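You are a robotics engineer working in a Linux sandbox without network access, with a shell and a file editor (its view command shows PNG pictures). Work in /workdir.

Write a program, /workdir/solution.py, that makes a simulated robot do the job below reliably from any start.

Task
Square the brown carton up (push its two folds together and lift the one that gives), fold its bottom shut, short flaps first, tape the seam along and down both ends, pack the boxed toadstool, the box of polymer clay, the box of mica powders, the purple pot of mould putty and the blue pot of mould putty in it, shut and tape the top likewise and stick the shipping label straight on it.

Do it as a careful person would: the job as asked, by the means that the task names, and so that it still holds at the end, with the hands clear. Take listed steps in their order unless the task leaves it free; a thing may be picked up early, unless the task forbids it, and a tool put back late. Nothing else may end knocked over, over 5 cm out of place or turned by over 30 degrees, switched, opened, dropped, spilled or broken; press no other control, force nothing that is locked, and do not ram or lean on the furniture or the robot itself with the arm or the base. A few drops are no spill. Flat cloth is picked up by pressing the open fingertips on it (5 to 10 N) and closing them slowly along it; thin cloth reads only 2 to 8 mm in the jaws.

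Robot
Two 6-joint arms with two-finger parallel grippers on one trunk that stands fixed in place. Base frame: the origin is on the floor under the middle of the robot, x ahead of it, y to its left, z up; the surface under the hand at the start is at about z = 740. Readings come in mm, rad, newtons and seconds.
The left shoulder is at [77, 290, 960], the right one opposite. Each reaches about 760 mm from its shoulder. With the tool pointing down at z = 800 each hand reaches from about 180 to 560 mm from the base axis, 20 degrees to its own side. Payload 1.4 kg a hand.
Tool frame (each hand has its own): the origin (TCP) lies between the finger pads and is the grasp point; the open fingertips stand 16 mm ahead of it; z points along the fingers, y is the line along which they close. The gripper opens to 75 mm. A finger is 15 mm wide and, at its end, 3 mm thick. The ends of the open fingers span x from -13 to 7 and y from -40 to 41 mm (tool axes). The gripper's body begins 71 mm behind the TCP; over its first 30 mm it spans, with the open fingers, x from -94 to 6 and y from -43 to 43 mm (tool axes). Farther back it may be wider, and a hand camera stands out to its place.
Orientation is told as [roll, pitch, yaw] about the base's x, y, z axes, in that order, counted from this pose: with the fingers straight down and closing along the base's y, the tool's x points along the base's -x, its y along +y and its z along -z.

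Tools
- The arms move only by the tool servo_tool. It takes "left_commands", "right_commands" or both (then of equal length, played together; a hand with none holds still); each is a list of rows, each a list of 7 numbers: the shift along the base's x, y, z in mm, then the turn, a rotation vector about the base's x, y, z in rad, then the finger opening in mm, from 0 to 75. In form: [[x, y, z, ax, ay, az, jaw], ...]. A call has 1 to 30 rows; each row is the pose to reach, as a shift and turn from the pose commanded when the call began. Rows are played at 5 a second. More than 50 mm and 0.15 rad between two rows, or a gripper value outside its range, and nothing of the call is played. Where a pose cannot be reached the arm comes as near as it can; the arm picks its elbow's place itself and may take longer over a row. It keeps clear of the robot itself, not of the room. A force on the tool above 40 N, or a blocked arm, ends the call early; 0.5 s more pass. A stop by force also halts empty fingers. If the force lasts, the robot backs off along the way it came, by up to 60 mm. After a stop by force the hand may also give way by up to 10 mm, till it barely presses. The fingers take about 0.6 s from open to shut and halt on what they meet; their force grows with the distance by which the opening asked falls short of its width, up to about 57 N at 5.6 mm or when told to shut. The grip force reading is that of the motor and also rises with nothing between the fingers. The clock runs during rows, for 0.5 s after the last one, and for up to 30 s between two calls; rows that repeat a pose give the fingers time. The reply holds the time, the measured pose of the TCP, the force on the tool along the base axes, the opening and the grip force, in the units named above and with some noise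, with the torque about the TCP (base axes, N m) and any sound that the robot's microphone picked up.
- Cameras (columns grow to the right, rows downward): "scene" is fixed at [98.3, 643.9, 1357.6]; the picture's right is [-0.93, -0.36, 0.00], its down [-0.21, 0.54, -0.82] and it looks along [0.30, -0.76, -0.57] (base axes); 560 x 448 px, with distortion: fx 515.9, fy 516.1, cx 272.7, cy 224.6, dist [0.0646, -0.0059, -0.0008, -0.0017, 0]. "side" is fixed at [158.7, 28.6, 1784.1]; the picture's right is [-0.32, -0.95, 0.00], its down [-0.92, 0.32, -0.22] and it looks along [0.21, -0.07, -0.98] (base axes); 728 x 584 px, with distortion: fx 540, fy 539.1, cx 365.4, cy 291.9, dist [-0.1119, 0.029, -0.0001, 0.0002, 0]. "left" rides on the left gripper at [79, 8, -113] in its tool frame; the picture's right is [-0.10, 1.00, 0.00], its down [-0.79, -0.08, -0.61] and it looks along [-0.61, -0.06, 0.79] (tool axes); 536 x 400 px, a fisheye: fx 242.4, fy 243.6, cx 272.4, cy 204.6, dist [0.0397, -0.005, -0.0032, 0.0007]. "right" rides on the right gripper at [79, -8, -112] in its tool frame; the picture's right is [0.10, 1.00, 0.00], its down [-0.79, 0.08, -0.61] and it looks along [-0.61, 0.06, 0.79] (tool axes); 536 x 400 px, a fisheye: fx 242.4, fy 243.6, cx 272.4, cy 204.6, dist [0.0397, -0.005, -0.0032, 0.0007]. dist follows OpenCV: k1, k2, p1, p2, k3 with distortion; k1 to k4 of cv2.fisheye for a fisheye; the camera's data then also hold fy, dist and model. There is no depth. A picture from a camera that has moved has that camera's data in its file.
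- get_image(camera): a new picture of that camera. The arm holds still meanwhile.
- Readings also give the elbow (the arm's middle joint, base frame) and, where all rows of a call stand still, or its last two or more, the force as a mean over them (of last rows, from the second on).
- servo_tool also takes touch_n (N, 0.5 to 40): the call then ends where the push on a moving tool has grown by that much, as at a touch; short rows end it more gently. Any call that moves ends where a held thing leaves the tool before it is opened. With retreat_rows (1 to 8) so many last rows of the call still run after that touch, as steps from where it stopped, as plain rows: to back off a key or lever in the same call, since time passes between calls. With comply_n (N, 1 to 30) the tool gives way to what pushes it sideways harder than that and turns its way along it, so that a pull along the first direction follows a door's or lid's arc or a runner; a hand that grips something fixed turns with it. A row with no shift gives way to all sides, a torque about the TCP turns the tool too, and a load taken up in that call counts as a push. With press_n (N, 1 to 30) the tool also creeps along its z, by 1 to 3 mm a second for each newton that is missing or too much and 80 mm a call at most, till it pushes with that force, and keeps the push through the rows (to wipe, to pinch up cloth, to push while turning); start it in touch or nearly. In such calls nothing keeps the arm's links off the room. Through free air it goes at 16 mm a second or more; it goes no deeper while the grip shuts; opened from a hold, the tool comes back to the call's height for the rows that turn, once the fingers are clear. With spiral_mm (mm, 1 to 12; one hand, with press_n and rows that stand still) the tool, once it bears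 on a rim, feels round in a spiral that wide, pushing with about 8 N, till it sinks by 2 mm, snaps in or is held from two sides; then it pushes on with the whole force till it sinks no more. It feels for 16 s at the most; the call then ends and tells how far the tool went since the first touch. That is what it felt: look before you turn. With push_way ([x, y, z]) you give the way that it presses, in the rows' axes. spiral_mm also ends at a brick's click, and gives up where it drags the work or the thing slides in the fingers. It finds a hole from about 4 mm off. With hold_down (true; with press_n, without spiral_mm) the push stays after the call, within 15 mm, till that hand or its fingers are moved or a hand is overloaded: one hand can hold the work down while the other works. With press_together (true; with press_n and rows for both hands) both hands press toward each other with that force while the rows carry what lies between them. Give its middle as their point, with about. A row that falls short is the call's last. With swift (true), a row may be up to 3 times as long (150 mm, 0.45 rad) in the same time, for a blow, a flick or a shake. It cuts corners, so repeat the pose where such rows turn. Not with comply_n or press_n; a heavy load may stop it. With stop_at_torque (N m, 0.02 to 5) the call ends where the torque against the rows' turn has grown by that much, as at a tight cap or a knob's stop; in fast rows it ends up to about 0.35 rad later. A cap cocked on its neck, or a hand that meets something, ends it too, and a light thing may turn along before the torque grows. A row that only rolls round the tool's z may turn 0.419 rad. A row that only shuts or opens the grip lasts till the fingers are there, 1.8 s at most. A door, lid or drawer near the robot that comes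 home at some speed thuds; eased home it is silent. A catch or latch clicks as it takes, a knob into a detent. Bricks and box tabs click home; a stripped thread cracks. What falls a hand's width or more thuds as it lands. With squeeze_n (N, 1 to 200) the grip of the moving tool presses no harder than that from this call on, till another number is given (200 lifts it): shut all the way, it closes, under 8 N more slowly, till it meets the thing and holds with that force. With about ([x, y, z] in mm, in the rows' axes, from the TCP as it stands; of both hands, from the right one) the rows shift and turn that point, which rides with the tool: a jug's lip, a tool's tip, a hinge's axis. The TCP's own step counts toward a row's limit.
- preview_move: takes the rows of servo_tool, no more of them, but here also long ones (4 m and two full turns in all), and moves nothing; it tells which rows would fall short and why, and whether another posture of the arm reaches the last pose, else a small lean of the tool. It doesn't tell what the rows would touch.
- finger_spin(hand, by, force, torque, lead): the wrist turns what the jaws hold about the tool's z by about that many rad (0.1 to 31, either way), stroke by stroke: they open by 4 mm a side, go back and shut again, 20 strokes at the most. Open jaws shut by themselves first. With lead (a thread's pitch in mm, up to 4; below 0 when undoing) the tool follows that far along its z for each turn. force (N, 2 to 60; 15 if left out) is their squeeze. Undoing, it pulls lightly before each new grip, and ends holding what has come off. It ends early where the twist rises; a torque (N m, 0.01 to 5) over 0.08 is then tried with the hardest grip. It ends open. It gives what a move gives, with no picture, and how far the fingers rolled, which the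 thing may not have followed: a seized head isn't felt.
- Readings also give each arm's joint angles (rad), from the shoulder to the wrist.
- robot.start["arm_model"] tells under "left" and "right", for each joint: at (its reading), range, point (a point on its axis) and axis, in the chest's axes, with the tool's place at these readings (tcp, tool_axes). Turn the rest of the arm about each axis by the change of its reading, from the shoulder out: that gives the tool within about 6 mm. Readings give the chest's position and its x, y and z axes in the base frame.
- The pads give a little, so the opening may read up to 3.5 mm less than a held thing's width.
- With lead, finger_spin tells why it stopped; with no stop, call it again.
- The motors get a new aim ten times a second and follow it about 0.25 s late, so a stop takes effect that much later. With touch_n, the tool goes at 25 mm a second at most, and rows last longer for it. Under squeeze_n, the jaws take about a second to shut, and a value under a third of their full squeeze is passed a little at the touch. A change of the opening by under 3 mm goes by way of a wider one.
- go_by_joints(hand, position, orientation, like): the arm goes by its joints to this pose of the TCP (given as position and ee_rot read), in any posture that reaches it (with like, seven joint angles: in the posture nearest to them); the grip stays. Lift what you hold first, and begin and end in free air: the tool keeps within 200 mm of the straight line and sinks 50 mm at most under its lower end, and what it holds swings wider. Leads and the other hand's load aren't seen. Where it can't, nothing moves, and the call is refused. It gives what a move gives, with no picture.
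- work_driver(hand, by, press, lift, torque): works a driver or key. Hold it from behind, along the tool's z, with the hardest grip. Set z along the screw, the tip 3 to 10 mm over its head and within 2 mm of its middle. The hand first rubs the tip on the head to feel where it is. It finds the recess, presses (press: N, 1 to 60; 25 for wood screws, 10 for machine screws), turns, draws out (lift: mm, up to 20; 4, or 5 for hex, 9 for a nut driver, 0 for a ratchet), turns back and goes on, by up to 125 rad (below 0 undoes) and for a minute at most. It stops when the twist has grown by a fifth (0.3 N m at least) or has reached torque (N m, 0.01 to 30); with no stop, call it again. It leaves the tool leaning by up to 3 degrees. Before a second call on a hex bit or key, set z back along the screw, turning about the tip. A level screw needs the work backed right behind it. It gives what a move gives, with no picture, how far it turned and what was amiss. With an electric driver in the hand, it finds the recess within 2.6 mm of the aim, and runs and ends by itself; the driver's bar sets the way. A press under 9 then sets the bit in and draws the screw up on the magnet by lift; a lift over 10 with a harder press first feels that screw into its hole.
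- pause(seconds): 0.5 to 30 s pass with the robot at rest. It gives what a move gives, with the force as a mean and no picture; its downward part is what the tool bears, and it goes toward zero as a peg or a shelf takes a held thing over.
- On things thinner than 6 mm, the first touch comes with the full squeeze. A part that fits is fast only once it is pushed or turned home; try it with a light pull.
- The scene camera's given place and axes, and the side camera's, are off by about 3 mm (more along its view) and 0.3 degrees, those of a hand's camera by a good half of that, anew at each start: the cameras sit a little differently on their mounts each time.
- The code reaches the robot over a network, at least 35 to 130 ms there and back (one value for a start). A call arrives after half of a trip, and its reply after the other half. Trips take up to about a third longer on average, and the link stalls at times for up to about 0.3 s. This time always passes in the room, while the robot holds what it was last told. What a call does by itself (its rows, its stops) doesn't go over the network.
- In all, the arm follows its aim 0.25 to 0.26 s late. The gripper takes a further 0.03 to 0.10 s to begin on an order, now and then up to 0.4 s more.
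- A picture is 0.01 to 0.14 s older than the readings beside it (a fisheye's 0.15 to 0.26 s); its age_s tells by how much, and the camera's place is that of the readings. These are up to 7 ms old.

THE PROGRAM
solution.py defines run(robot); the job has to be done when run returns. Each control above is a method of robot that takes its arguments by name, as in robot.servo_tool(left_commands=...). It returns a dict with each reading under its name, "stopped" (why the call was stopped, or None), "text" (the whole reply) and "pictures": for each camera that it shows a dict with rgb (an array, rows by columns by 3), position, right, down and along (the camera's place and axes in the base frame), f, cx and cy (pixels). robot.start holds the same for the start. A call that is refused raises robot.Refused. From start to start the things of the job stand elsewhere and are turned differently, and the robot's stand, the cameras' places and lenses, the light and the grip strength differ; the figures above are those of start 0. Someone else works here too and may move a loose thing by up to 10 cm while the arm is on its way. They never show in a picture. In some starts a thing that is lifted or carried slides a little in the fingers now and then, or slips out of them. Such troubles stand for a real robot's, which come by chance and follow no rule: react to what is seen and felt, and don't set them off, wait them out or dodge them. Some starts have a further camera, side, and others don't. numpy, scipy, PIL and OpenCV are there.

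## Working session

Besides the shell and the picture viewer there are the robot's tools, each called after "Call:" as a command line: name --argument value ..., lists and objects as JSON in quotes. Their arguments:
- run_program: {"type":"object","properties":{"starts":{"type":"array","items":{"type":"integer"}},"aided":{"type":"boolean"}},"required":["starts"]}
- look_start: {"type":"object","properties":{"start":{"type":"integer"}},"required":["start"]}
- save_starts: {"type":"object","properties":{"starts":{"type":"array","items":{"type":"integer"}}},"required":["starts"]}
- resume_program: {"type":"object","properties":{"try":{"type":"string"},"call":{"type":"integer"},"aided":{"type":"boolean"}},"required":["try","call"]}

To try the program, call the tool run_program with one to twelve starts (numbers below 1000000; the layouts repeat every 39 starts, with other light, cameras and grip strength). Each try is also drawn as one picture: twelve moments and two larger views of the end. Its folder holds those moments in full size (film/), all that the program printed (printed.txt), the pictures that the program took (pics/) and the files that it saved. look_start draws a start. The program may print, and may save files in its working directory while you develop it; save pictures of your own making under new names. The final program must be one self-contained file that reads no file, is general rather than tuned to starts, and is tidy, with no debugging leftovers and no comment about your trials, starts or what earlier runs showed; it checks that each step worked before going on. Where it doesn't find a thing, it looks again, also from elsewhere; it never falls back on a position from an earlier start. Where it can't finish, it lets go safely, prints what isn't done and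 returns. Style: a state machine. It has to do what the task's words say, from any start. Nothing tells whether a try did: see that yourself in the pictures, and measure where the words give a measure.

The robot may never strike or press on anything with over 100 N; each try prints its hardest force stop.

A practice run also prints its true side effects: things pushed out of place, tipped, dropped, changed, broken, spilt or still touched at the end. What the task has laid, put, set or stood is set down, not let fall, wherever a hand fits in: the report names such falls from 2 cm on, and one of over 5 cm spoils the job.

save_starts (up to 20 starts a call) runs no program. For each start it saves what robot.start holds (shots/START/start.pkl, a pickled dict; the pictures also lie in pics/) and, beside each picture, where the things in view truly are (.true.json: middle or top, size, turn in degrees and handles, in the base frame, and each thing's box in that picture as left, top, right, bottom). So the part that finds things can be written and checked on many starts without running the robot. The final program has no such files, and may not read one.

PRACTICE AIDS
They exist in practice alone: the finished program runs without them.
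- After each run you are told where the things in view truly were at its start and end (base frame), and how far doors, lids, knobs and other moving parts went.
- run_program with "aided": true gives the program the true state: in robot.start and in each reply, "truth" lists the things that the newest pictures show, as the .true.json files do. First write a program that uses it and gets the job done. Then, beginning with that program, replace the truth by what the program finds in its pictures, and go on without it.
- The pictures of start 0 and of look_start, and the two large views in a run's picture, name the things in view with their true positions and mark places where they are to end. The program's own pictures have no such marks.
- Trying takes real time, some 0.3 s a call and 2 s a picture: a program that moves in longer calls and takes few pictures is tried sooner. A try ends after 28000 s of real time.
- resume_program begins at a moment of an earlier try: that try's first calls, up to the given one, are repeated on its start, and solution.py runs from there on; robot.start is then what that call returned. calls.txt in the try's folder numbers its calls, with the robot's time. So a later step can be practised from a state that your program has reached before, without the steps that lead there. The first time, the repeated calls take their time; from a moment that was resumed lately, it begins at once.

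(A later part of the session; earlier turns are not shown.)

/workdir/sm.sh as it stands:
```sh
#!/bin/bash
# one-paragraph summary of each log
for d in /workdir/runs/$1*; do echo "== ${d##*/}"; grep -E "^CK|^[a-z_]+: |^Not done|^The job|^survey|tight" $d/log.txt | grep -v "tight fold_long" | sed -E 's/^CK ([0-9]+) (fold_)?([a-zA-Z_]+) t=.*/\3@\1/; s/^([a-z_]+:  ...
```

```bash
cd /workdir && ./sm.sh 085; tail -5 runs/085_start5/printed.txt; tail -3 runs/085_start5/calls.txt | cut -c1-300
```

```text
== 085_start0
survey (306,-188,94) (-4,-1,-1,0) 0.74 (1,2,0,0) (3,1,0,0) (-1,1,1,0) (-1,1,0,0) (-1,1,0,0) (-1,0,1,0) (-2,0,1,0) park_gun@77 square@104 stand_up@139 short@162 short@193 long@223 press@258 tape@271 turn_over@330 flare@349 pack@375 pack@410 [[pack: the boxed toadstool has moved]] recover@417 pack@440 pack@479 pack@518 pack@557 short@594 short@624 long@655 press@689 tape@702 [[tape: stopped in row 3 (right hand): the held thing left the tool; the commanded pose is now the measured one]] recover@716 park_gun@734 press@757 tape@770 take_label@828 lay_label@847 smooth_label@874 return_gun@901 finish@918 None@919 The job is done. 

== 085_start10
survey (449,-141,90) (-5,-1,0,0) 0.76 (-1,-1,0,0) (-1,0,0,0) (2,0,0,0) (2,0,-1,0) (1,0,1,0) (1,0,0,0) (1,0,0,0) park_gun@76 square@102 stand_up@135 short@154 short@184 long@218 press@255 tape@266 turn_over@326 stand_up@355 flare@379 pack@407 pack@440 pack@472 pack@499 pack@534 pack@576 short@618 short@653 long@689 press@729 tape@740 take_label@794 lay_label@818 smooth_label@845 return_gun@876 finish@895 None@897 The job is done. 

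== 085_start12
survey (487,-89,102) (-1,5,0,0) 0.75 (2,1,0,0) (1,1,0,0) (0,0,0,0) (0,-1,0,0) (-1,0,-1,0) (0,-1,0,0) (0,-1,0,0) park_gun@78 square@102 [[square: the fold does not give]] recover@119 square@169 stand_up@203 short@221 short@252 short@286 long@320 press@358 tape@369 turn_over@432 stand_up@456 flare@474 pack@501 pack@537 pack@572 pack@606 pack@639 pack@678 short@718 short@750 long@783 press@819 [[press_flaps: the long flaps do not lie flat]] recover@833 press@856 [[press_flaps: the long flaps do not lie flat]] recover@870 press@892 [[press_flaps: the long flaps do not lie flat]] recover@906 press@928 [[press_flaps: the long flaps do not lie flat]] recover@942 press@965 [[press_flaps: the long flaps do not lie flat]] recover@979 Not done: shutting and taping the top, 

== 085_start15
survey (495,-250,108) (-4,2,0,0) 0.74 (1,2,1,0) (2,2,0,0) (0,1,0,0) (0,1,0,0) (0,0,0,0) (0,1,0,0) (0,0,0,0) park_gun@79 square@106 stand_up@142 short@164 short@197 long@237 press@274 tape@285 [[tape: stopped in row 2 (right hand): the held thing left the tool; the commanded pose is now the measured one]] recover@299 park_gun@318 press@343 [[press_flaps: the long flaps do not lie flat]] recover@355 press@376 [[press_flaps: a pose is out of reach]] recover@380 press@401 tape@412 [[tape: stopped in row 1 (right hand): the held thing left the tool; the commanded pose is now the measured one]] recover@426 park_gun@445 press@470 [[press_flaps: the long flaps do not lie flat]] recover@482 press@503 [[press_flaps: the long flaps do not lie flat]] recover@515 Not done: shutting and taping the bott 

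== 085_start17
survey (387,-243,92) (0,5,0,0) 0.61 (0,1,0,0) (-1,1,0,0) (1,-1,-1,0) (0,-1,0,0) (1,0,0,0) (0,0,0,0) (0,0,0,0) park_gun@75 square@101 stand_up@135 short@154 short@185 long@221 press@259 tape@272 [[tape: a pose is out of reach]] recover@306 tape@383 [[tape: a pose is out of reach]] recover@419 tape@484 [[tape: a pose is out of reach]] recover@522 tape@605 [[tape: a pose is out of reach]] recover@639 tape@704 [[tape: a pose is out of reach]] recover@738 tape@802 [[tape: a pose is out of reach]] recover@844 Not done: packing the box of polymer c 

== 085_start2
survey (467,-167,98) (4,4,0,0) 0.77 (0,-3,0,0) (-2,0,0,0) (3,-1,0,0) (2,-2,-1,0) (4,-1,1,0) (3,0,0,0) (3,1,0,0) park_gun@76 square@100 stand_up@132 short@151 short@181 long@215 press@250 tape@261 turn_over@323 flare@349 pack@381 pack@419 pack@455 pack@484 pack@517 pack@555 pack@582 short@624 short@654 long@684 press@721 tape@734 take_label@793 lay_label@814 smooth_label@839 return_gun@871 [[return_gun: the tape gun has moved]] recover@889 park_gun@906 [[park_gun: stopped in row 1 (right hand): the held thing left the tool; the commanded pose is now the measured one]] recover@918 park_gun@935 return_gun@959 finish@976 None@978 The job is done. 

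== 085_start3
survey (425,-120,71) (-4,5,0,0) 0.76 (0,0,-1,0) (0,0,0,0) (1,0,0,0) (1,-1,0,0) (1,0,0,0) (1,-1,0,0) (0,-1,0,0) park_gun@75 square@99 stand_up@132 short@151 short@181 long@211 press@248 tape@261 turn_over@320 flare@339 place_carton@366 pack@383 pack@419 pack@458 pack@485 pack@523 pack@561 pack@587 short@624 short@654 long@687 press@722 tape@735 take_label@793 lay_label@814 smooth_label@840 return_gun@871 finish@888 None@889 The job is done. 

== 085_start4
survey (388,-134,82) (0,0,0,0) 0.75 (-1,0,0,0) (-2,1,0,0) (2,0,0,0) (2,0,0,0) (1,0,-1,0) (1,1,0,0) (1,1,0,0) park_gun@76 square@100 stand_up@133 short@152 short@182 long@212 press@250 tape@263 turn_over@322 stand_up@349 flare@370 pack@396 pack@436 pack@472 turn_over@522 stand_up@551 [[stand_up: the left hand has no hold of the flap]] recover@563 stand_up@591 [[stand_up: the left hand has no hold of the flap]] recover@602 stand_up@637 [[stand_up: the left hand has no hold of the flap]] recover@648 stand_up@683 [[stand_up: the left hand has no hold of the flap]] recover@695 stand_up@761 None@786 Not done: packing the box of mica powd 

== 085_start5
survey (459,-108,101) (0,1,-1,0) 0.76 (2,1,1,0) (2,1,0,0) (-2,0,1,0) (-1,-1,0,0) (-1,0,0,0) (-1,1,1,0) (-2,-2,1,0) park_gun@77 square@101 stand_up@134 short@152 short@183 long@217 press@255 tape@266 

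== 085_start6
survey (358,-271,100) (-7,-4,0,0) 0.70 (-2,-1,-1,0) (-1,1,0,0) (2,0,0,0) (1,0,0,0) (2,-1,-1,0) (1,0,0,0) (2,0,0,0) park_gun@73 square@99 stand_up@134 short@156 short@189 long@225 press@267 tape@278 turn_over@331 flare@352 flare@379 pack@405 pack@441 [[pack: stopped in row 8 (left hand): the held thing left the tool; the commanded pose is now the measured one]] recover@455 pack@486 [[inspect: the carton is not to be seen]] recover@547 [[recover: the carton is not to be seen]] recover@582 [[recover: the carton is not to be seen]] recover@617 [[recover: the carton is not to be seen]] recover@652 [[recover: the carton is not to be seen]] recover@687 Not done: packing the box of mica powd 

== 085_start7
survey (353,-90,89) (-2,-1,0,0) 0.58 (0,0,0,0) (-1,0,0,0) (0,0,0,0) (1,0,0,0) (0,0,0,0) (-1,1,0,0) (-1,1,0,0) park_gun@75 square@99 stand_up@130 short@149 short@179 short@213 short@248 short@282 short@316 long@350 press@386 tape@399 [[tape: stopped in row 14 (right hand): the arm was blocked; the commanded pose is now the measured one]] recover@416 press@504 tape@515 turn_over@576 flare@596 place_carton@630 pack@658 pack@698 pack@734 pack@771 [[pack: a pose is out of reach]] recover@782 pack@838 [[pack: a pose is out of reach]] recover@850 pack@876 pack@913 pack@939 short@977 short@1008 long@1043 press@1077 tape@1090 take_label@1148 lay_label@1169 [[lay_label: a pose is out of reach]] recover@1188 [[recover: a pose is out of reach]] recover@1195 [[recover: a pose is out of reach]] recover@1200 Not done: sticking the label on, putti 

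== 085_start8
survey (424,-110,110) (-3,2,0,0) 0.64 (-2,-2,0,0) (-1,1,0,0) (0,-1,0,0) (1,-1,0,0) (1,-2,-2,0) (1,-2,0,0) (1,-1,0,0) park_gun@73 square@98 stand_up@130 short@149 short@181 long@215 press@253 tape@264 turn_over@325 flare@344 place_carton@368 pack@385 pack@420 pack@457 pack@498 pack@534 pack@560 short@598 short@629 long@660 press@696 tape@707 take_label@765 lay_label@783 smooth_label@811 return_gun@842 finish@859 None@862 The job is done. 

289 466.3 s servo_tool
290 466.4 s get_image
291 469.0 s servo_tool
```

```bash
cd /workdir && sed -n 1,420p src/50_job.py
```

```text
# ---------------------------------------------------------------- the job

# How a hand holds an item: its lean (degrees) about the line of closing, and how far along the item from its middle.
HOLDS = np.array([(lean, shift) for lean in range(-15, 51, 5) for shift in (0, 0.15, 0.3)])
PLAIN_GRIP, TAPING_GRIP = turn(Y, -10) @ DOWN, turn(Y, -27) @ turn(Z, 180) @ DOWN
LABEL_DIP = 47
CREASE_HEIGHTS = [(3.5, 9), (3.5, 10.5), (3.5, 7.5), (5, 9)]
VISITS = {"inspect": 80, "recover": 25, "pack": 25, "fold_short_flap": 14, "survey": 3}
Transfer = namedtuple("Transfer", "score arm take put")


def likeness(choices, R):
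    """1 for the same orientation, 0 for a quarter turn away."""
    return (np.einsum("nij,ij->n", choices, R) - 1) / 2


def firmness(choices):
    """How well a hand can press down: best with the wrist right above the fingertips."""
    return -2 * norm((choices @ unit(Chain.WRIST - TIP))[:, :2])


def tour(start, postures, count):
    """So many postures that differ most from each other, in an order that makes a short way."""
    chosen = [start]
    for _ in range(count):
        chosen.append(postures[norm((postures[:, None] - chosen) / (postures.std(0) + 1e-6)).min(1).argmax()])
    q = chosen.pop(0)
    while chosen:
        q = chosen.pop(norm(chosen - q).argmin())
        yield q


def pushing(force):
    """A waypoint that only changes the push."""
    return None, None, None, force


def jaws(width):
    """Waypoints that give the fingers time to reach an opening."""
    return [(None, None, width)] * 5


def check_grip(arm, name, least, most):
    if not least <= arm.width <= most:
        raise Trouble(f"the {arm.side} hand has no hold of the {name}")


class Job:
    """The state machine. Each state is a method that returns the next one."""

    def __init__(self, robot):
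        self.rig = Rig(robot)
        self.left, self.right = self.rig.arms
        self.eyes = Eyes(self.rig)
        self.table = self.leaflet = self.printer = self.carton = self.gun = self.gun_home = self.label = None
        self.items, self.contents, self.doubted, self.slots, self.site = [], {}, {}, None, None
        self.parked, self.taped, self.smoothed, self.visits = False, set(), False, Counter()

    def run(self):
        state = self.survey
        while state:
            self.visits[state.__name__] += 1
            if self.visits[state.__name__] > VISITS.get(state.__name__, 6):
                state = self.give_up
            try:
                state = state()
            except Exception as trouble:
                print(f"{state.__name__}: {trouble}")
                troubled(self, trouble)  # DEBUG
                state = self.recover
            state = stepped(self, state)  # DEBUG
        print("Not done: " + ", ".join(self.undone()) if self.undone() else "The job is done.")

    def undone(self):
        steps = {"squaring the carton": isinstance(self.carton, Carton),
                 "shutting and taping the bottom": BOTTOM_UP in self.taped,
                 **{f"packing the {item.name}": item.name in self.contents for item in GOODS},
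                 "shutting and taping the top": UPRIGHT in self.taped, "sticking the label on": self.smoothed,
                 "putting the tape gun back": not self.gun_home or self.gun.close_to(self.gun_home)}
        return [step for step, done in steps.items() if not done]

    # ------------------------------------------------------------ after a mishap

    def first_time(self, mishap):
        """Some mishaps are worth one new attempt, and are put up with after that."""
        self.visits[mishap] += 1
        return self.visits[mishap] == 1

    def let_go(self):
        """Ends all pushes, frees the hands, and puts back what they carry; only the label stays in the fingers."""
        self.rig.wait(0.5)
        for arm in self.rig.arms:
            arm.steer(PAD)
            arm.rest_where_it_is()
            if isinstance(arm.load.thing, (Gun, Item)) and arm.width < 8:
                held = arm.held()
                self.note(replace(arm.load.thing, x=held.x, y=held.y, heading=bearing(held.axes[:, 0])))
                arm.load = Load()
        self.rig.move({arm: jaws(0 if arm.load.thing else min(75, arm.width + 10)) for arm in self.rig.arms})
        for arm in self.rig.arms:
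            self.back_off(arm)
        self.rig.resync()
        for arm in self.rig.arms:
            if isinstance(arm.load.thing, (Gun, Item)):
                self.stand_back(self.rig.other(arm))
                self.lay(arm, arm.load.thing)

    def back_off(self, arm):
        """Moves a hand a little, the way that frees it best."""
        ways = unit(np.vstack([Z, -arm.R[:, 2], ANY_WAY[:80, 2] + 0.6 * Z]))
        q = arm.angles(arm.p + ways[:, None] * vec(10, 25, 50)[:, None], arm.R)
        centres, radii = arm.balls(q)
        gap = np.minimum(gaps(centres, radii, self.obstacles()), gaps_between(centres, radii, *self.rig.other(arm).balls()))
        score = np.minimum(gap, 15).sum(-1) + 300 * np.minimum(arm.slack(q), 0)
        self.rig.move({arm: [(arm.p + 50 * ways[score.sum(-1).argmax()],)]}, speed=50)

    def recover(self):
        """Lets go and finds everything anew."""
        self.let_go()
        if not self.slots:
            return self.survey
        self.carton = self.find(self.carton)
        views = self.eyes.look(*self.rig.arms)
        for thing in (self.gun, *self.items):
            with suppress(Trouble):
                found = self.see(thing, views) or self.find(thing)
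                self.parked = self.parked and (thing is not self.gun or found.close_to(thing))
                self.note(found)
        return self.inspect

    def give_up(self):
        for step in (self.let_go, self.return_gun, self.finish):
            with suppress(Exception):
                if self.slots:
                    step()

    def finish(self):
        self.stand_back(*self.rig.arms)

    # ------------------------------------------------------------ planning

    def things(self, but=None):
        """What stands on the table besides the carton."""
        absent = None, but, self.left.load.thing, self.right.load.thing
        return [thing for thing in (self.leaflet, self.printer, self.gun, *self.items) if thing not in absent]

    def note(self, thing):
        """Keeps in mind where the gun or an item is."""
        if isinstance(thing, Gun):
            self.gun = thing
            return
        self.items = [item for item in self.items if item.name != thing.name]
        if self.carton.roll == UPRIGHT and gaps(thing.origin + 10 * Z, 0, self.carton.body()) < 0:
            self.contents[thing.name] = thing, self.carton
        else:
            self.items.append(thing)

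    @property
    def packed(self):
        return [item.riding(carton, self.carton) for item, carton in self.contents.values()]

    def around(self, but=None):
        return [block for thing in self.things(but) for block in thing.blocks()]

    def room(self, but=None):
        """What the arms keep clear of, the carton excepted."""
        return TRUNK + (self.table.blocks() if self.slots else UNEXPLORED) + self.around(but)

    def obstacles(self):
        return self.room() + (self.carton.blocks() if self.carton else [])

    def choose(self, arm, points, choices, jaw, avoid=(), touched=(), others=None, turns=np.eye(3), liking=0, but=None):
        """The tool orientation that leaves most room along a stroke."""
        score = arm.rate(np.reshape(points, (-1, 3)), turns @ choices[:, None], jaw, self.room(but) + list(avoid),
                         touched, others)
        best = (score + liking).argmax()
        rated(arm, score[best], choices[best], points, turns, jaw, self.room(but) + list(avoid), touched)  # DEBUG
        if score[best] < -5:
            raise Trouble(f"the {arm.side} hand finds no posture for its work")
        return choices[best]

    def go(self, arm, p, R, jaw, speed=220):
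        """Takes a hand to a pose through free air; the other arm makes way if it has nothing to do."""
        other, blocks = self.rig.other(arm), self.obstacles()
        goal = arm.angles(p, arm.eased(p, R))
        if arm.slack(goal) < -0.08:
            raise Trouble(f"the {arm.side} hand cannot reach {p.round()}")
        route = arm.route(goal, max(jaw, arm.width), blocks, other.balls())
        if other.idle and (not route or gaps_between(*arm.balls(np.linspace(arm.aim, goal, 6)[1:]), *other.balls()).min() < 50):
            arm.idle = False
            self.go(other, *other.aside, 75)
            route = arm.route(goal, max(jaw, arm.width), blocks, other.balls())
        if not route:
            raise Trouble(f"the {arm.side} arm finds no free way")
        self.rig.follow(arm, route, jaw, speed)

    def vantages(self, arm, target, nearest, farthest):
        """Poses of a hand that have room and show a point from above, and the camera's place for each."""
        arm.steer(TIP)
        points, eyes = self.eyes.vantages(arm, target, nearest, farthest)
        able = np.flatnonzero(unit(eyes - target)[:, 2] > 0.55)
        score = arm.rate(points[able, None], ANY_WAY[able, None], 75, self.obstacles(), (), self.rig.other(arm).balls())
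        able = able[score > np.clip(0.7 * score.max(), 0, 0.4)]
        if not len(able):
            p, R = arm.aside
            return p[None], R[None], p[None]
        return points[able], ANY_WAY[able], eyes[able]

    def stand_back(self, *arms, target=None, swing=0):
        """Takes hands out of the way, to where their cameras see the carton or another thing."""
        target = np.round((target or self.carton).middle / 40 + 0.3 * Z) * 40
        for arm in sorted(arms, key=lambda arm: -arm.sign * arm.p[1]):
            points, axes, eyes = self.vantages(arm, target, 360, 460)
            cost = (norm(eyes - target - turn(Z, -arm.sign * swing) @ vec(-40, 290 * arm.sign, 290))
                    + 60 * norm(arm.angles(points, axes)[:, 4:] - (math.pi / 2, 0)) + self.eyes.hidden(target, eyes))
            best = cost.argmin()
            if norm(arm.p - points[best]) > 1:
                self.go(arm, points[best], axes[best], 0 if arm.load.thing else 75)
            arm.idle = not arm.load.thing

    def sited(self, carton):
        """The standing carton at a free place that both arms reach, with its length toward the left shoulder."""
        x, y = np.mgrid[240:580:10, -340:40:10].reshape(2, -1)
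        c = np.column_stack([x, y, np.full(x.shape, TABLE + 20)])
        to_left, to_right = ((arm.base - c) * vec(1, 1, 0) for arm in self.rig.arms)
        t = unit(to_left)
        a, b = np.mgrid[-1:1:7j, -1:1:7j].reshape(2, -1, 1, 1)
        outline = c + a * 110 * t + b * 92 * np.cross(t, Z)
        free = gaps(outline, 0, self.around() + (self.gun_home.blocks() if self.taped else [])).min(0)
        inside = self.table.margin(outline).min(0)
        cost = (np.hypot(norm(to_left) - 545, 0.5 * (norm(to_right) - 420))
                + 3 * np.maximum(35 - free, 0) + 10 * np.maximum(15 - free, 0) + 10 * np.maximum(12 - inside, 0))
        best = cost.argmin()
        self.site = replace(carton, x=x[best], y=y[best], heading=bearing(t[best]))
        return self.site

    # ------------------------------------------------------------ looking

    def survey(self):
        """Finds everything, and learns from pictures in many postures where the hands truly are."""
        arms = self.rig.arms
        views = []
        for ahead, aside, lean in ((330, 250, 8), (300, 400, 28)):
            for arm in arms:
                self.go(arm, vec(ahead, arm.sign * aside - 60, 1010), turn(Y, -lean) @ DOWN, 75)
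            views += self.eyes.look(*arms)
        table = search(Table(250, 280), views, 200, (0,))
        flat = search(Flat(420, -150, 90), views, 280, range(-30, 31, 4), lambda p: table.margin(p) > 60)
        self.leaflet = Leaflet(*table.at(vec(470, -260, 0))[:2], level=TABLE + 30)
        for arm in arms:
            home = arm.p, arm.R
            postures = arm.angles(*self.vantages(arm, flat.at(arm.sign * 110 * X), 240, 400)[:2])
            for q in tour(arm.aim, postures, 8):
                with suppress(Trouble):
                    self.go(arm, *arm.pose(q), 75, speed=300)
                views += self.eyes.look(arm, fixed=False)
            self.go(arm, *home, 75, speed=300)
        (table, flat), support = fit([table, flat], views, reaches=(30, 20, 12, 6, 3, 2), calibrate=True)
        things = [search(thing, views, reach, turns, table.bears) for thing, reach, turns in (
            (Leaflet(*table.at(vec(505, -260, 0))[:2]), 70, (0,)), (Printer(600, -350), 280, range(-60, 61, 6)),
            (Gun(420, -400), 280, range(-60, 61, 6)),
            *[(replace(item, x=480, y=100), 300, (0,) if item.round else range(0, 180, 10)) for item in GOODS])]
        things = [locate([thing], views, [table, flat, *[other for other in things if other is not thing]], 0.4)
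                  or isinstance(thing, Leaflet) and thing for thing in things]
        if not all(things) or support[:, 0].sum() < 0.5 * support[:, 1].sum():
            raise Trouble("not everything is to be seen")
        things = fit([table, flat, *things], views, reaches=(3, 2), calibrate=True)[0]
        for arm in arms:
            arm.calibrate(self.eyes.cameras[arm.side].error[6:])
        self.table, self.carton, self.leaflet, self.printer, self.gun, *self.items = things
        self.slots = self.plan_slots()
        surveyed(self, views, support)  # DEBUG
        return self.inspect

    def see(self, thing, views, share=0.5, guesses=()):
        """Where a thing is, if the pictures show it about where it is expected."""
        scenery = [other for other in (self.table, self.carton, *self.things(), *self.packed) if other.name != thing.name]
        return locate([thing, *guesses], views, scenery, share)

    def find(self, thing):
        """Looks for a thing, from several places if need be."""
        for swing, reach in ((0, 170), (35, 300), (-25, 400), (15, 400)):
            self.stand_back(*self.rig.arms, target=thing, swing=swing)
            views = self.eyes.look(*self.rig.arms)
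            found = self.see(thing, views, 0.58) or self.see(thing, views, 0.5, [
                search(pose, views, reach, turns, self.table.bears) for pose, turns in thing.postures()])
            if found and norm(found.middle - thing.middle) < 45:
                return found
            thing = found or thing
        raise Trouble(f"the {thing.name} is not to be seen")

    def confirm(self, thing, *arms):
        """A last look at a thing before a hand touches it. If it is hard to see, it is searched for once and then trusted."""
        found, doubted = self.see(thing, self.eyes.look(*arms), 0.35), self.doubted.pop(thing.name, None)
        if not found and doubted and doubted.close_to(thing):
            return thing
        if not found or not found.close_to(thing):
            self.doubted[thing.name] = thing
            raise Trouble(f"the {thing.name} has moved")
        return found

    def inspect(self):
        """Looks at the carton, and tells from its condition what comes next."""
        self.rig.squeeze = FULL_SQUEEZE
        if not self.parked:
            return self.park_gun
        carton = self.carton = self.find(self.carton)
        if carton.roll == LYING and carton.corner < 60:
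            return self.square
        if carton.roll in (LYING, ON_ITS_BACK):
            return self.stand_up
        astray = (norm(carton.origin - self.site.origin) > 45
                  or cos(carton.heading - bearing(self.left.base - carton.origin)) < cos(7))
        if astray and carton.roll not in self.taped and self.visits["place_carton"] < 5:
            return self.place_carton
        if carton.roll == UPRIGHT and self.items:
            flared = self.packed or self.visits["flare_flaps"] > 1 or max(getattr(carton, k) for k in SIDES) < -3
            return self.pack if flared else self.flare_flaps
        if min(carton.far, carton.near) < 76 and not self.label:
            if min(carton.far, carton.near) > 32:
                return self.press_long_flaps
            covered = min(carton.far, carton.near) > 25
            return self.fold_long_flaps if covered or min(carton.left, carton.right) > 63 else self.fold_short_flap
        self.carton = carton.shut()
        if carton.roll not in self.taped:
            return self.tape
        if carton.roll == BOTTOM_UP:
            return self.turn_over
        if not self.label:
            return self.lay_label if self.right.load.thing else self.take_label
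        return self.return_gun if self.smoothed else self.smooth_label

    # ------------------------------------------------------------ the carton

    def square(self):
        """Raises the right fold while the left hand stops the other, and bends the walls past square so that they stay."""
        carton, left, right, move = self.carton, self.left, self.right, self.rig.move
        flat, corner = carton.flattened(), carton.corner
        t = flat.axes[:, 0]
        n = np.cross(t, Z)
        far_edge = flat.origin + 127 * n + 10 * Z + np.outer(range(-30, 191, 20), t)
        shift = max((-50 * t + away * n for away in np.linspace(np.clip(375 - flat.x, 0, 70), 0, 8)),
                    key=lambda shift: min(12, gaps(far_edge + shift, 0, self.around()).min()))
        stop = 187 * t + 3.5 * Z
        strokes = {left: np.array([stop + 6 * Z, stop + shift + 15 * Z]),
                   right: np.array([flat.fold(corner) + 11 * Z - 8 * t, flat.fold(60), flat.fold(90) + shift, flat.fold(135) + shift])}
        leans = np.mgrid[20:36:5, 0:41:5].reshape(2, -1).T
        choices = {arm: np.array([turn(t, -back) @ tool_axes(-arm.sign * t * sin(out) - Z * cos(out),
                                                             x=-0.25 * arm.sign * t * (back > 0) - n) for out, back in leans])
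                   for arm in strokes}
        c = max((flat.origin + aside * n for aside in (0, -18, 18, -35, 35)), key=lambda c: min(
            0.4, *[arm.rate(c + strokes[arm], choices[arm][:, None], 0, self.room()).max() for arm in strokes]))
        for arm, height in zip(strokes, CREASE_HEIGHTS[(self.visits["square"] - 1) % len(CREASE_HEIGHTS)]):
            R = self.choose(arm, c + strokes[arm], choices[arm], 0, liking=(leans[:, 0] - leans[:, 1]) / 100)
            jaw = max(0, height / abs(R[2, 1]) - 6)
            arm.steer_upper_tip(R, jaw)
            self.go(arm, c + strokes[arm][0] + 50 * Z, R, jaw)
        c = c + self.confirm(carton, left, right).flattened().origin - flat.origin
        move({left: [(c + stop + 8 * Z,)]})
        move({left: [(c + stop - 2 * Z, None, None, -6 * Z)]}, speed=15)
        pivot = self.lift_fold(flat, c, max(2, corner))

        def fold(angle, moved, down):
            ahead = (1.6 + down * cos(angle)) / sin(angle)
            return pivot + moved + flat.fold(angle), None, None, max(ahead, 1.2) * t - down * Z

        leaning = rot((math.asin(-left.R[:, 2] @ t) - math.radians(42)) * n) @ left.R
        stop = c + stop + 10 * Z
        move({left: [(stop, None, None, -2.6 * t), (stop - 50 * t,), (stop + shift,), (None, leaning, None, -1.8 * t)],
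              right: [fold(80, NO_PUSH, 2), fold(84, -50 * t, 2), *[fold(a, shift, 2) for a in (88, 95, 103)], fold(108, shift, 4)]}, speed=40)
        snap(self, "shifted")  # DEBUG
        move({left: [(left.p + 22 * t + 15 * Z, None, None, NO_PUSH), (left.p + 45 * t + 60 * Z,), (left.p + 130 * t + 130 * Z,)]})
        move({right: [fold(a, shift, 4) for a in range(115, 137, 7)]}, speed=60)
        self.rig.wait(2)
        snap(self, "over")  # DEBUG
        move({right: [(pivot + shift + flat.fold(a), None, None, NO_PUSH) for a in range(125, 74, -10)]
              + [(pivot + shift + flat.fold(75) + 40 * Z - 20 * t,)]}, speed=70)
        self.carton = replace(flat, x=flat.x + shift[0], y=flat.y + shift[1]).opened(84)
        return self.inspect

    def lift_fold(self, flat, c, begin):
        """Pushes the two folds together and lifts the right one; gives the carton's middle as the right hand feels it.

        The carton only gives if each fold is pushed at the height of its crease. So one finger of each hand stands on
        the table, and the jaws are opened till the tip of the other one is at that height."""
        left, right, move = self.left, self.right, self.rig.move
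        t, first, on_table = flat.axes[:, 0], c + flat.fold(begin), begin < 6
        move({right: [(first - 8 * t + 8 * Z,)]})
        move({left: [(), pushing(-6 * Z - 2 * t), pushing(-6 * Z - 3 * t), pushing(-6 * Z - 4 * t)],
              right: [(first + along * t, None, None, (ahead * t - down * Z) * on_table)
                      for along, ahead, down in ((-8, 0, 2), (0, 2, 2), (4, 4.5, 2.5), (7, 8, 3.5))]}, speed=6)
        snap(self, "push")  # DEBUG
        pivot = c + right.pose()[0] - first
        steps = [(a, force if begin < 10 else min(force, 7))
                 for a, force in ((10, 8), (12, 22), (14, 22), (22, 13), (35, 7), (50, 5), (63, 4), (77, 3)) if a > begin]
        for part in filter(None, (steps[:-2], steps[-2:])):
            move({left: [pushing(-6 * Z - 0.85 * force * t) for _, force in part],
                  right: [(pivot + flat.fold(a), None, None, force * t - a / 30 * Z) for a, force in part]}, speed=40)
            snap(self, "up")  # DEBUG
            if abs(right.lag() @ t) > 20:
                move({left: [pushing(-3 * Z)], right: [(first - 25 * t + 5 * Z, None, None, NO_PUSH)]}, speed=40)
                raise Trouble("the fold does not give")
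        return pivot

    def lifts(self, poses):
        """How high the carton has to be raised in each pose to clear what stands around."""
        around = self.around()
        for pose in poses:
            corners = np.concatenate([wall.corners() for wall in pose.walls()])
            points = (corners[:, None] + corners) / 2
            yield next((h for h in range(14, 70, 8) if gaps(points + h * Z, 0, around).min() > 12), 70) * Z

    def stand_up(self):
        """Pinches the upper flap of the end that faces the robot and swings the carton onto its other end."""
        start, arm, move = self.carton, self.left, self.rig.move
        goal = self.sited(replace(start, roll=start.roll + 90))
        poses, bends = start.on_the_way(goal, 7), np.linspace(30, 10, 7)
        turns = np.array([pose.axes @ turn(X, bend) for pose, bend in zip(poses, bends)])
        turns = turns @ turns[0].T
        pinch = np.array([pose.on_flap(FAR, -bend, 60)[0] + 15 * pose.axes[:, 0] for pose, bend in zip(poses, bends)])
```

```bash
cd /workdir && sed -n 420,962p src/50_job.py | head -290
```

```text
        pinch = np.array([pose.on_flap(FAR, -bend, 60)[0] + 15 * pose.axes[:, 0] for pose, bend in zip(poses, bends)])
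        carried = pinch + list(self.lifts(poses))
        first, normal = start.on_flap(FAR, start.far - 8, 60)[0] + 15 * start.axes[:, 0], start.on_flap(FAR, -30, 0)[1]
        choices = closing_along(normal, 3)
        self.stand_back(self.right)
        arm.steer(PAD)
        R = self.choose(arm, [first, *carried[2:5:2], pinch[-1]], choices[choices[:, :, 2] @ start.up < -0.35], 20,
                        turns=turns[::2])
        self.go(arm, first + 20 * start.up - 30 * R[:, 2], R, 60)
        self.confirm(start, *self.rig.arms)
        move({arm: [(first,), (pinch[0], None, 20)] + jaws(0)}, speed=40)
        check_grip(arm, "flap", 1, 6)
        self.carton = goal
        move({arm: [(p, B @ R) for p, B in zip(carried, turns)]}, speed=70)
        snap(self, "carried")  # DEBUG
        move({arm: [(pinch[-1] - 4 * Z,), ()] + jaws(50)
              + [(pinch[-1] + 50 * Z,)]}, speed=40)
        return self.inspect

    def pinch_flap(self, arm, k):
        """Takes hold of an open flap's upper edge, leaning away from the other hand."""
        carton = self.carton
        p, normal = carton.on_flap(k, getattr(carton, k), 60)
        own_side, choices = arm.sign * carton.axes[:, 0], closing_along(normal, 3)
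        p, choices = p + 60 * own_side * (k == NEAR), choices[choices[:, 2, 2] < -0.5]
        arm.steer(PAD)
        R = self.choose(arm, [p, p + 45 * Z], choices, 20, [carton.flap(j) for j in SIDES if j != k],
                        liking=-choices[:, :, 2] @ (own_side + 0.3 * Z))
        self.go(arm, p + 45 * Z, R, 55)
        self.confirm(carton, *self.rig.arms)
        self.rig.move({arm: [(p,), ()] + jaws(0)}, speed=50)
        check_grip(arm, "flap", 1, 6)

    def push_flap(self, arm, k, steps):
        """Folds a flap with a fingertip, which pushes harder whenever it lags; the other hand pushes back.

        A step is the flap's angle, the fingertip's place and the axes of both hands."""
        holder, extra, rest = self.rig.other(arm), 0.0, getattr(self.carton, k)
        for angle, p, R, other in steps:
            ahead = -self.carton.on_flap(k, angle - 10, 0)[1]
            push = ahead * (np.clip(0.13 * (angle - rest), 0, 4.5) + extra)
            back = push * vec(-0.7, -0.7, 0) + holder.push * Z
            self.rig.move({arm: [(p, R, None, push)], holder: [(None, other, None, back)]}, speed=50)
            extra = np.clip(extra + 0.08 * arm.lag() @ ahead, -2, 4) * (angle > rest + 10)
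            flap_log(self, arm, self.carton, k, angle, norm(push))  # DEBUG

    def fold_short_flap(self):
        """Bends a short flap in so far that it stays nearly level.

        The other hand keeps the carton square by the opposite flap or, once that is folded, by the near one."""
        carton, move = self.carton, self.rig.move
        arm, holder, k = (self.left, self.right, LEFT) if carton.left < 64 else (self.right, self.left, RIGHT)
        held, rest = RIGHT if k == LEFT and carton.right < 15 else NEAR, getattr(carton, k)
        self.stand_back(arm)
        self.pinch_flap(holder, held)

        def tip(angle):
            bent = carton.sheared(np.interp(angle, (0, 25), (carton.corner, 89)), held).with_flap(k, angle)
            aside = np.interp(angle, (50, 100), (25, 0)) * (held == NEAR)
            return bent.on_flap(k, angle, np.interp(angle, (0, 50, 136), (60, 63, 56)), 6)[0] - aside * bent.across, bent

        axes = []
        for angle in (136, 75, 30, 0):
            p, bent = tip(angle)
            axes.insert(0, self.choose(arm, p, ANY_WAY, 0, (), bent.looks(), holder.balls(),
                                       liking=2 * likeness(ANY_WAY, axes[0]) if axes else 0))
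        angles = np.linspace(min(rest, 40) - 22, 136, 12)
        axes = Slerp((angles[0], 55, 100, 136), Rotation.from_matrix(axes))(angles).as_matrix()
        self.go(arm, tip(angles[0])[0], axes[0], 0)
        move({holder: [pushing(-2 * Z)]})
        self.push_flap(arm, k, [(a, tip(a)[0], R, turn(Z, (tip(a)[1].corner - carton.corner) * (held == RIGHT)) @ holder.R)
                                for a, R in zip(angles[1:], axes[1:])])
        snap(self, "bent")  # DEBUG
        move({arm: [(tip(a)[0], R, None, NO_PUSH) for a, R in zip(angles, axes) if a > 45][::-1], holder: [pushing(NO_PUSH)]}, speed=70)
        self.carton = tip(76)[1]
        self.stand_back(arm)
        move({holder: jaws(50) + [(holder.p + 45 * Z,)]})
        return self.inspect

    def fold_long_flaps(self):
        """Bends the long flaps down over the short ones; they spring back to the shape of a roof."""
        carton, left, right, move = self.carton, self.left, self.right, self.rig.move
        _, t, n = carton.frame()
        self.stand_back(left)
        if max(carton.far, carton.near) < 25:
            self.hold_short_flaps()

        def pinch(angle, down=0.0):
            return carton.on_flap(FAR, angle, 62)[0] + 93 * t, turn(-t, angle) @ grip, None, -down * Z

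        left.steer(PAD)
        grip, choices = LEVEL, closing_along(n, 5)
        points, turns = (np.array([pinch(a)[i] for a in np.linspace(carton.far, 60, 5)]) for i in (0, 1))
        grip = self.choose(left, points, choices, 6, [carton.flap(NEAR, a) for a in (0, 20, 40, 60)], carton.body(),
                           right.balls(), turns, -0.5 * choices[:, :, 2] @ t)
        p, R, *_ = pinch(carton.far)
        self.go(left, p - 45 * R[:, 2], R, 45)
        move({left: [(p,), ()] + jaws(0)}, speed=50)
        check_grip(left, "flap", 1, 6)
        move({left: [pinch(*step) for step in np.linspace((carton.far, 1), (60, 5), 5)[1:]]}, speed=50)
        if right.push.any():
            move({right: [(right.p + 45 * Z - 5 * n, None, None, NO_PUSH)]})
        snap(self, "far")  # DEBUG
        self.carton = replace(carton, left=88, right=88, far=60)
        self.plough_near_flap()
        move({right: [pushing(-13 * Z)], left: [pinch(33), *jaws(20), (pinch(33)[0] + 40 * t,)]}, speed=50)

        def tip(k, angle, gap=5):
            return carton.on_flap(k, angle, 60, gap)[0] + 65 * t * (k == FAR)

        self.carton = replace(carton.shut(), far=max(carton.far, 32))
        left.steer(TIP)
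        angles, choices = np.linspace(self.carton.far - 10, 90, 6), closing_along(n)
        R = self.choose(left, [tip(FAR, a) for a in angles], choices, 0, (), carton.body(), right.balls(), liking=-choices[:, 2, 2])
        self.go(left, tip(FAR, angles[0]) + 25 * Z, R, 0)
        self.push_flap(left, FAR, [(a, tip(FAR, a), R, None) for a in angles])
        snap(self, "flat")  # DEBUG
        for arm, k in ((left, FAR), (right, NEAR)):
            move({arm: [(tip(k, a, gap), None, None, NO_PUSH) for a, gap in ((85, 4), (60, 8), (52, 35))]})
        self.carton = replace(self.carton, far=52, near=52)
        return self.inspect

    def hold_short_flaps(self):
        """Holds both short flaps level with the right hand, for only then can a long flap pass over them."""
        carton, arm = self.carton, self.right
        between = carton.frame()[0] - 32 * carton.across - 13 * Z
        arm.steer(TIP)
        R = self.choose(arm, [between, between + 45 * Z], closing_along(carton.side(LEFT)[1], 3), 75,
                        [carton.flap(FAR, a) for a in (0, 20, 40)] + [carton.flap(NEAR)])
        self.go(arm, between + 45 * Z, R, 75)
        self.confirm(carton, self.left)
        self.rig.move({arm: [(between, None, None, -3 * Z)]}, speed=40)

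    def plough_near_flap(self):
        """Runs the sloping side of the right fingers over the near flap, while the left hand pushes back on the far one."""
        carton, left, right = self.carton, self.left, self.right
        top, _, n = carton.frame()
        way = [(top + out * n + up * Z, None, None, ahead * np.interp(carton.near, (10, 45), (1, 0.3)) * n - down * Z)
               for out, up, ahead, down in ((min(-112, 76 * sin(carton.near) - 102), 58, 0, 0), (-95, 58, 3, 1), (-80, 56, 6, 2),
                                            (-60, 53, 6, 3), (-35, 48, 5, 4), (-22, 30, 4, 6), (-20, 15, 2, 8), (-20, 3, 0, 10))]
        choices = np.array([tool_axes(-Z + lean * n, x=-n) for lean in (0.2, 0.3, 0.4, 0.5)])
        right.steer(TIP)
        self.go(right, way[0][0], self.choose(right, [step[0] for step in way], choices, 0, liking=-choices[:, :, 2] @ n), 0)
        left.steer(PAD + left.R.T @ (carton.on_flap(FAR, 0, 0)[0] - left.p))
        for part in (way[1:4], way[4:]):
            self.rig.move({right: part, left: [pushing(-4 * Z - (step[3] @ n) * n) for step in part]}, speed=50)
            snap(self, "near")  # DEBUG
            if right.lag() @ n > 32:
                raise Trouble("the near flap does not give")
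        left.steer(PAD)

    def press_long_flaps(self):
        """Sets a fingertip of the left hand on each long flap, presses them flat and keeps them so."""
        carton, left = self.carton, self.left
        top, t, n = carton.frame()
        slopes = cos(np.clip(vec(carton.far, carton.near), 38, 53))
        height = min(60 * slopes.mean(), 64 * slopes.min())
        way = []
        for share in np.linspace(1, 0, 5):
            far, near = 77 + 2 * share - height * np.sqrt(slopes ** -2 - share ** 2)
            way.append((top + 16 * t + (far - near) / 2 * n + (share * height + 4) * Z, None, far + near, 9.5 * (share - 1) * Z))
        left.steer(TIP)
        choices, above = closing_along(n, 3), way[0][0] + 30 * Z
        R = self.choose(left, [above, way[-1][0]], choices, 34, (), carton.body(), liking=firmness(choices))
        self.go(left, above, R, 75)
        self.confirm(carton, self.right)
        self.rig.move({left: way + jaws(way[-1][2] - 15) + jaws(way[-1][2])}, speed=35)
        snap(self, "pressed")  # DEBUG
        self.carton = self.confirm(carton.shut(), self.right)
        if min(self.carton.far, self.carton.near) < 78:
            raise Trouble("the long flaps do not lie flat")
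        self.carton = self.carton.shut()
        return self.tape

    # ------------------------------------------------------------ carrying

    def take(self, arm, thing, p, R):
        """Grips the gun or an item at a point, from above, and lifts it."""
        point, axes = (p - thing.origin) @ thing.axes, thing.axes.T @ R
        arm.steer(PAD)
        self.go(arm, p + 55 * Z, R, min(75, thing.width + thing.leeway))
        thing = self.confirm(thing, arm)
        self.note(thing)
        self.rig.squeeze = thing.squeeze
        self.rig.move({arm: [(thing.at(point), thing.axes @ axes), ()] + 2 * jaws(0)}, speed=55)
        check_grip(arm, thing.name, thing.width - 7, thing.width + 7)
        arm.carry(thing, point, axes)
        self.rig.move({arm: [(arm.p + 55 * Z,)]}, speed=60)

    def lay(self, arm, goal, p=None, R=None):
        """Sets down what a hand carries, with the grip at a point or else as it was taken."""
        move, inside = self.rig.move, goal.level > TABLE
        if p is None:
            p, R = goal.at(arm.load.point), goal.axes @ arm.load.axes
        heights = (195, 110, 50) if inside else (55,)
        arm.steer(PAD)
        self.go(arm, p + heights[0] * Z, R, 0, speed=150)
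        check_grip(arm, goal.name, 8, 75)
        if inside:
            self.confirm(self.carton, self.rig.other(arm))
            before = arm.load
            if self.see_load(arm, arm) and norm(rotvec(arm.load.axes.T @ before.axes)) < 0.25:
                p = p + R @ (before.middle - arm.load.middle)
            elif self.first_time(f"the {goal.name} has slid"):
                raise Trouble(f"the {goal.name} has slid in the fingers")
        above = [(p + height * Z, R) for height in heights]
        for path, speed in ((above, 70), ([(p,), ()], 35)):
            move({arm: path}, speed)
            if inside and arm.lag()[2] < -14 and (speed == 70 or self.first_time(f"the {goal.name} sits high")):
                move({arm: above[::-1]}, 50)
                raise Trouble(f"something is in the way of the {goal.name}")
        snap(self, "put", (arm.side,))  # DEBUG
        arm.load = Load()
        self.note(goal)
        move({arm: jaws(min(75, arm.width + (11 if inside else goal.leeway))) + [(p + 30 * Z,)]}, speed=35)
        move({arm: above[::-1]})

    # ------------------------------------------------------------ the tape gun

    def see_load(self, arm, *arms):
        """Measures how a thing has settled in the fingers; tells whether it is there."""
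        load, arm.load = arm.load, arm.load._replace(balls=Load().balls)
        views = self.eyes.look(*arms)
        (p, R), arm.load = arm.pose(), load
        held = locate([arm.held()], views, [self.table, self.carton], 0.3, level=5, pitch=5, roll=5, x=5, y=5, heading=5)
        if held:
            print("  in hand", held.at(load.point) - p, np.degrees(rotvec(arm.held().axes.T @ held.axes)))  # DEBUG
            arm.carry(load.thing, (p - held.origin) @ held.axes, held.axes.T @ R)
        return bool(held)

    def park_gun(self):
        """Lays the gun out of the way, turned so that the wrist can take it as taping needs."""
        arm, flat = self.right, self.carton
        arm.steer(PAD)
        places = [Gun(*self.table.at(vec(ahead, -aside, 0))[:2], heading)
                  for ahead in range(80, 320, 20) for aside in (785, 810) for heading in range(0, 91, 5)]
        balls, axes = np.array([gun.at(Gun.balls[:, :3]) for gun in places]), np.array([gun.axes for gun in places])
        strokes = np.array([gun.at(Gun.GRIP + np.outer((0, 55), Z)) for gun in places])
        score = np.min([gaps(balls, Gun.balls[:, 3], self.around(self.gun) + flat.blocks()).min(-1) / 50,
                        *[arm.rate(strokes, axes[:, None] @ grip, 65, TRUNK + self.around(self.gun)) / 0.6
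                          for grip in (PLAIN_GRIP, TAPING_GRIP)]], 0)
        best = (np.minimum(score, 1) - norm(balls - self.gun.at(Gun.balls[:, :3])).mean(-1) / 1000).argmax()
        print("  park %.2f" % score[best], show(self.gun), show(places[best]))  # DEBUG
        self.take(arm, self.gun, self.gun.at(Gun.GRIP), self.gun.axes @ PLAIN_GRIP)
        self.gun_home = self.gun_home or self.gun
        self.lay_gun(places[best])
        self.parked = True
        return self.inspect

    def lay_gun(self, goal):
        self.lay(self.right, goal)
        self.gun = self.confirm(goal, self.right)

    def return_gun(self):
        gun, home = self.gun, self.gun_home
        if home and not gun.close_to(home):
            self.take(self.right, gun, gun.at(Gun.GRIP), gun.axes @ PLAIN_GRIP)
            self.lay_gun(home)
        return self.finish

    def tape(self):
        """Rolls one strip up one end, along the seam and down the other end, while the left hand steadies the carton."""
        carton, left, right, move = self.carton, self.left, self.right, self.rig.move
        top, t, n = carton.frame()
        self.take(right, self.gun, self.gun.at(Gun.GRIP), self.gun.axes @ TAPING_GRIP)
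        move({right: [(right.p + 40 * Z,)]})

        def roller(along, up, ahead=0.0, down=0.0):
            tilt = np.interp(along, (-60, 95, 130, 165), (85, 41, 41, 55))
            nose = -t * cos(tilt) - Z * sin(tilt)
            axes = np.column_stack([nose, np.cross(nose, n), -n])
            return top + along * t + up * Z, axes @ right.load.axes, None, ahead * t - down * Z

        def roll(*steps, speed=30):
            """Tells whether the roller got there and tape was heard to come off the roll."""
            self.rig.heard = ""
            move({right: [roller(*step) for step in steps], left: [pushing(-9.5 * Z - 0.4 * step[2] * t) for step in steps]}, speed)
            snap(self, "roll%d,%d,%d" % tuple(np.array([t, n, Z]) @ (right.pose()[0] - top)))  # DEBUG
            return "rip" in self.rig.heard and norm(right.lag()) < 18

        def passing(first, last):
            right.steer(PAD + (Gun.ROLLER - right.load.point) @ right.load.axes)
            return all_of(right.balls(right.angles(*roller(along, 13)[:2])) for along in range(first, last + 1, 20))

        left.steer(TIP)
        middle, choices = left.p if left.push.any() else top + 16 * t + 5 * Z, closing_along(n, 3)
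        R = self.choose(left, [middle, middle + 30 * Z], choices, 34, (), carton.body(), passing(-120, -60), liking=firmness(choices))
        if not left.push.any():
            self.go(left, middle + 30 * Z, R, 34)
        move({left: [(middle, R), pushing(-9.5 * Z)]}, speed=40)
```

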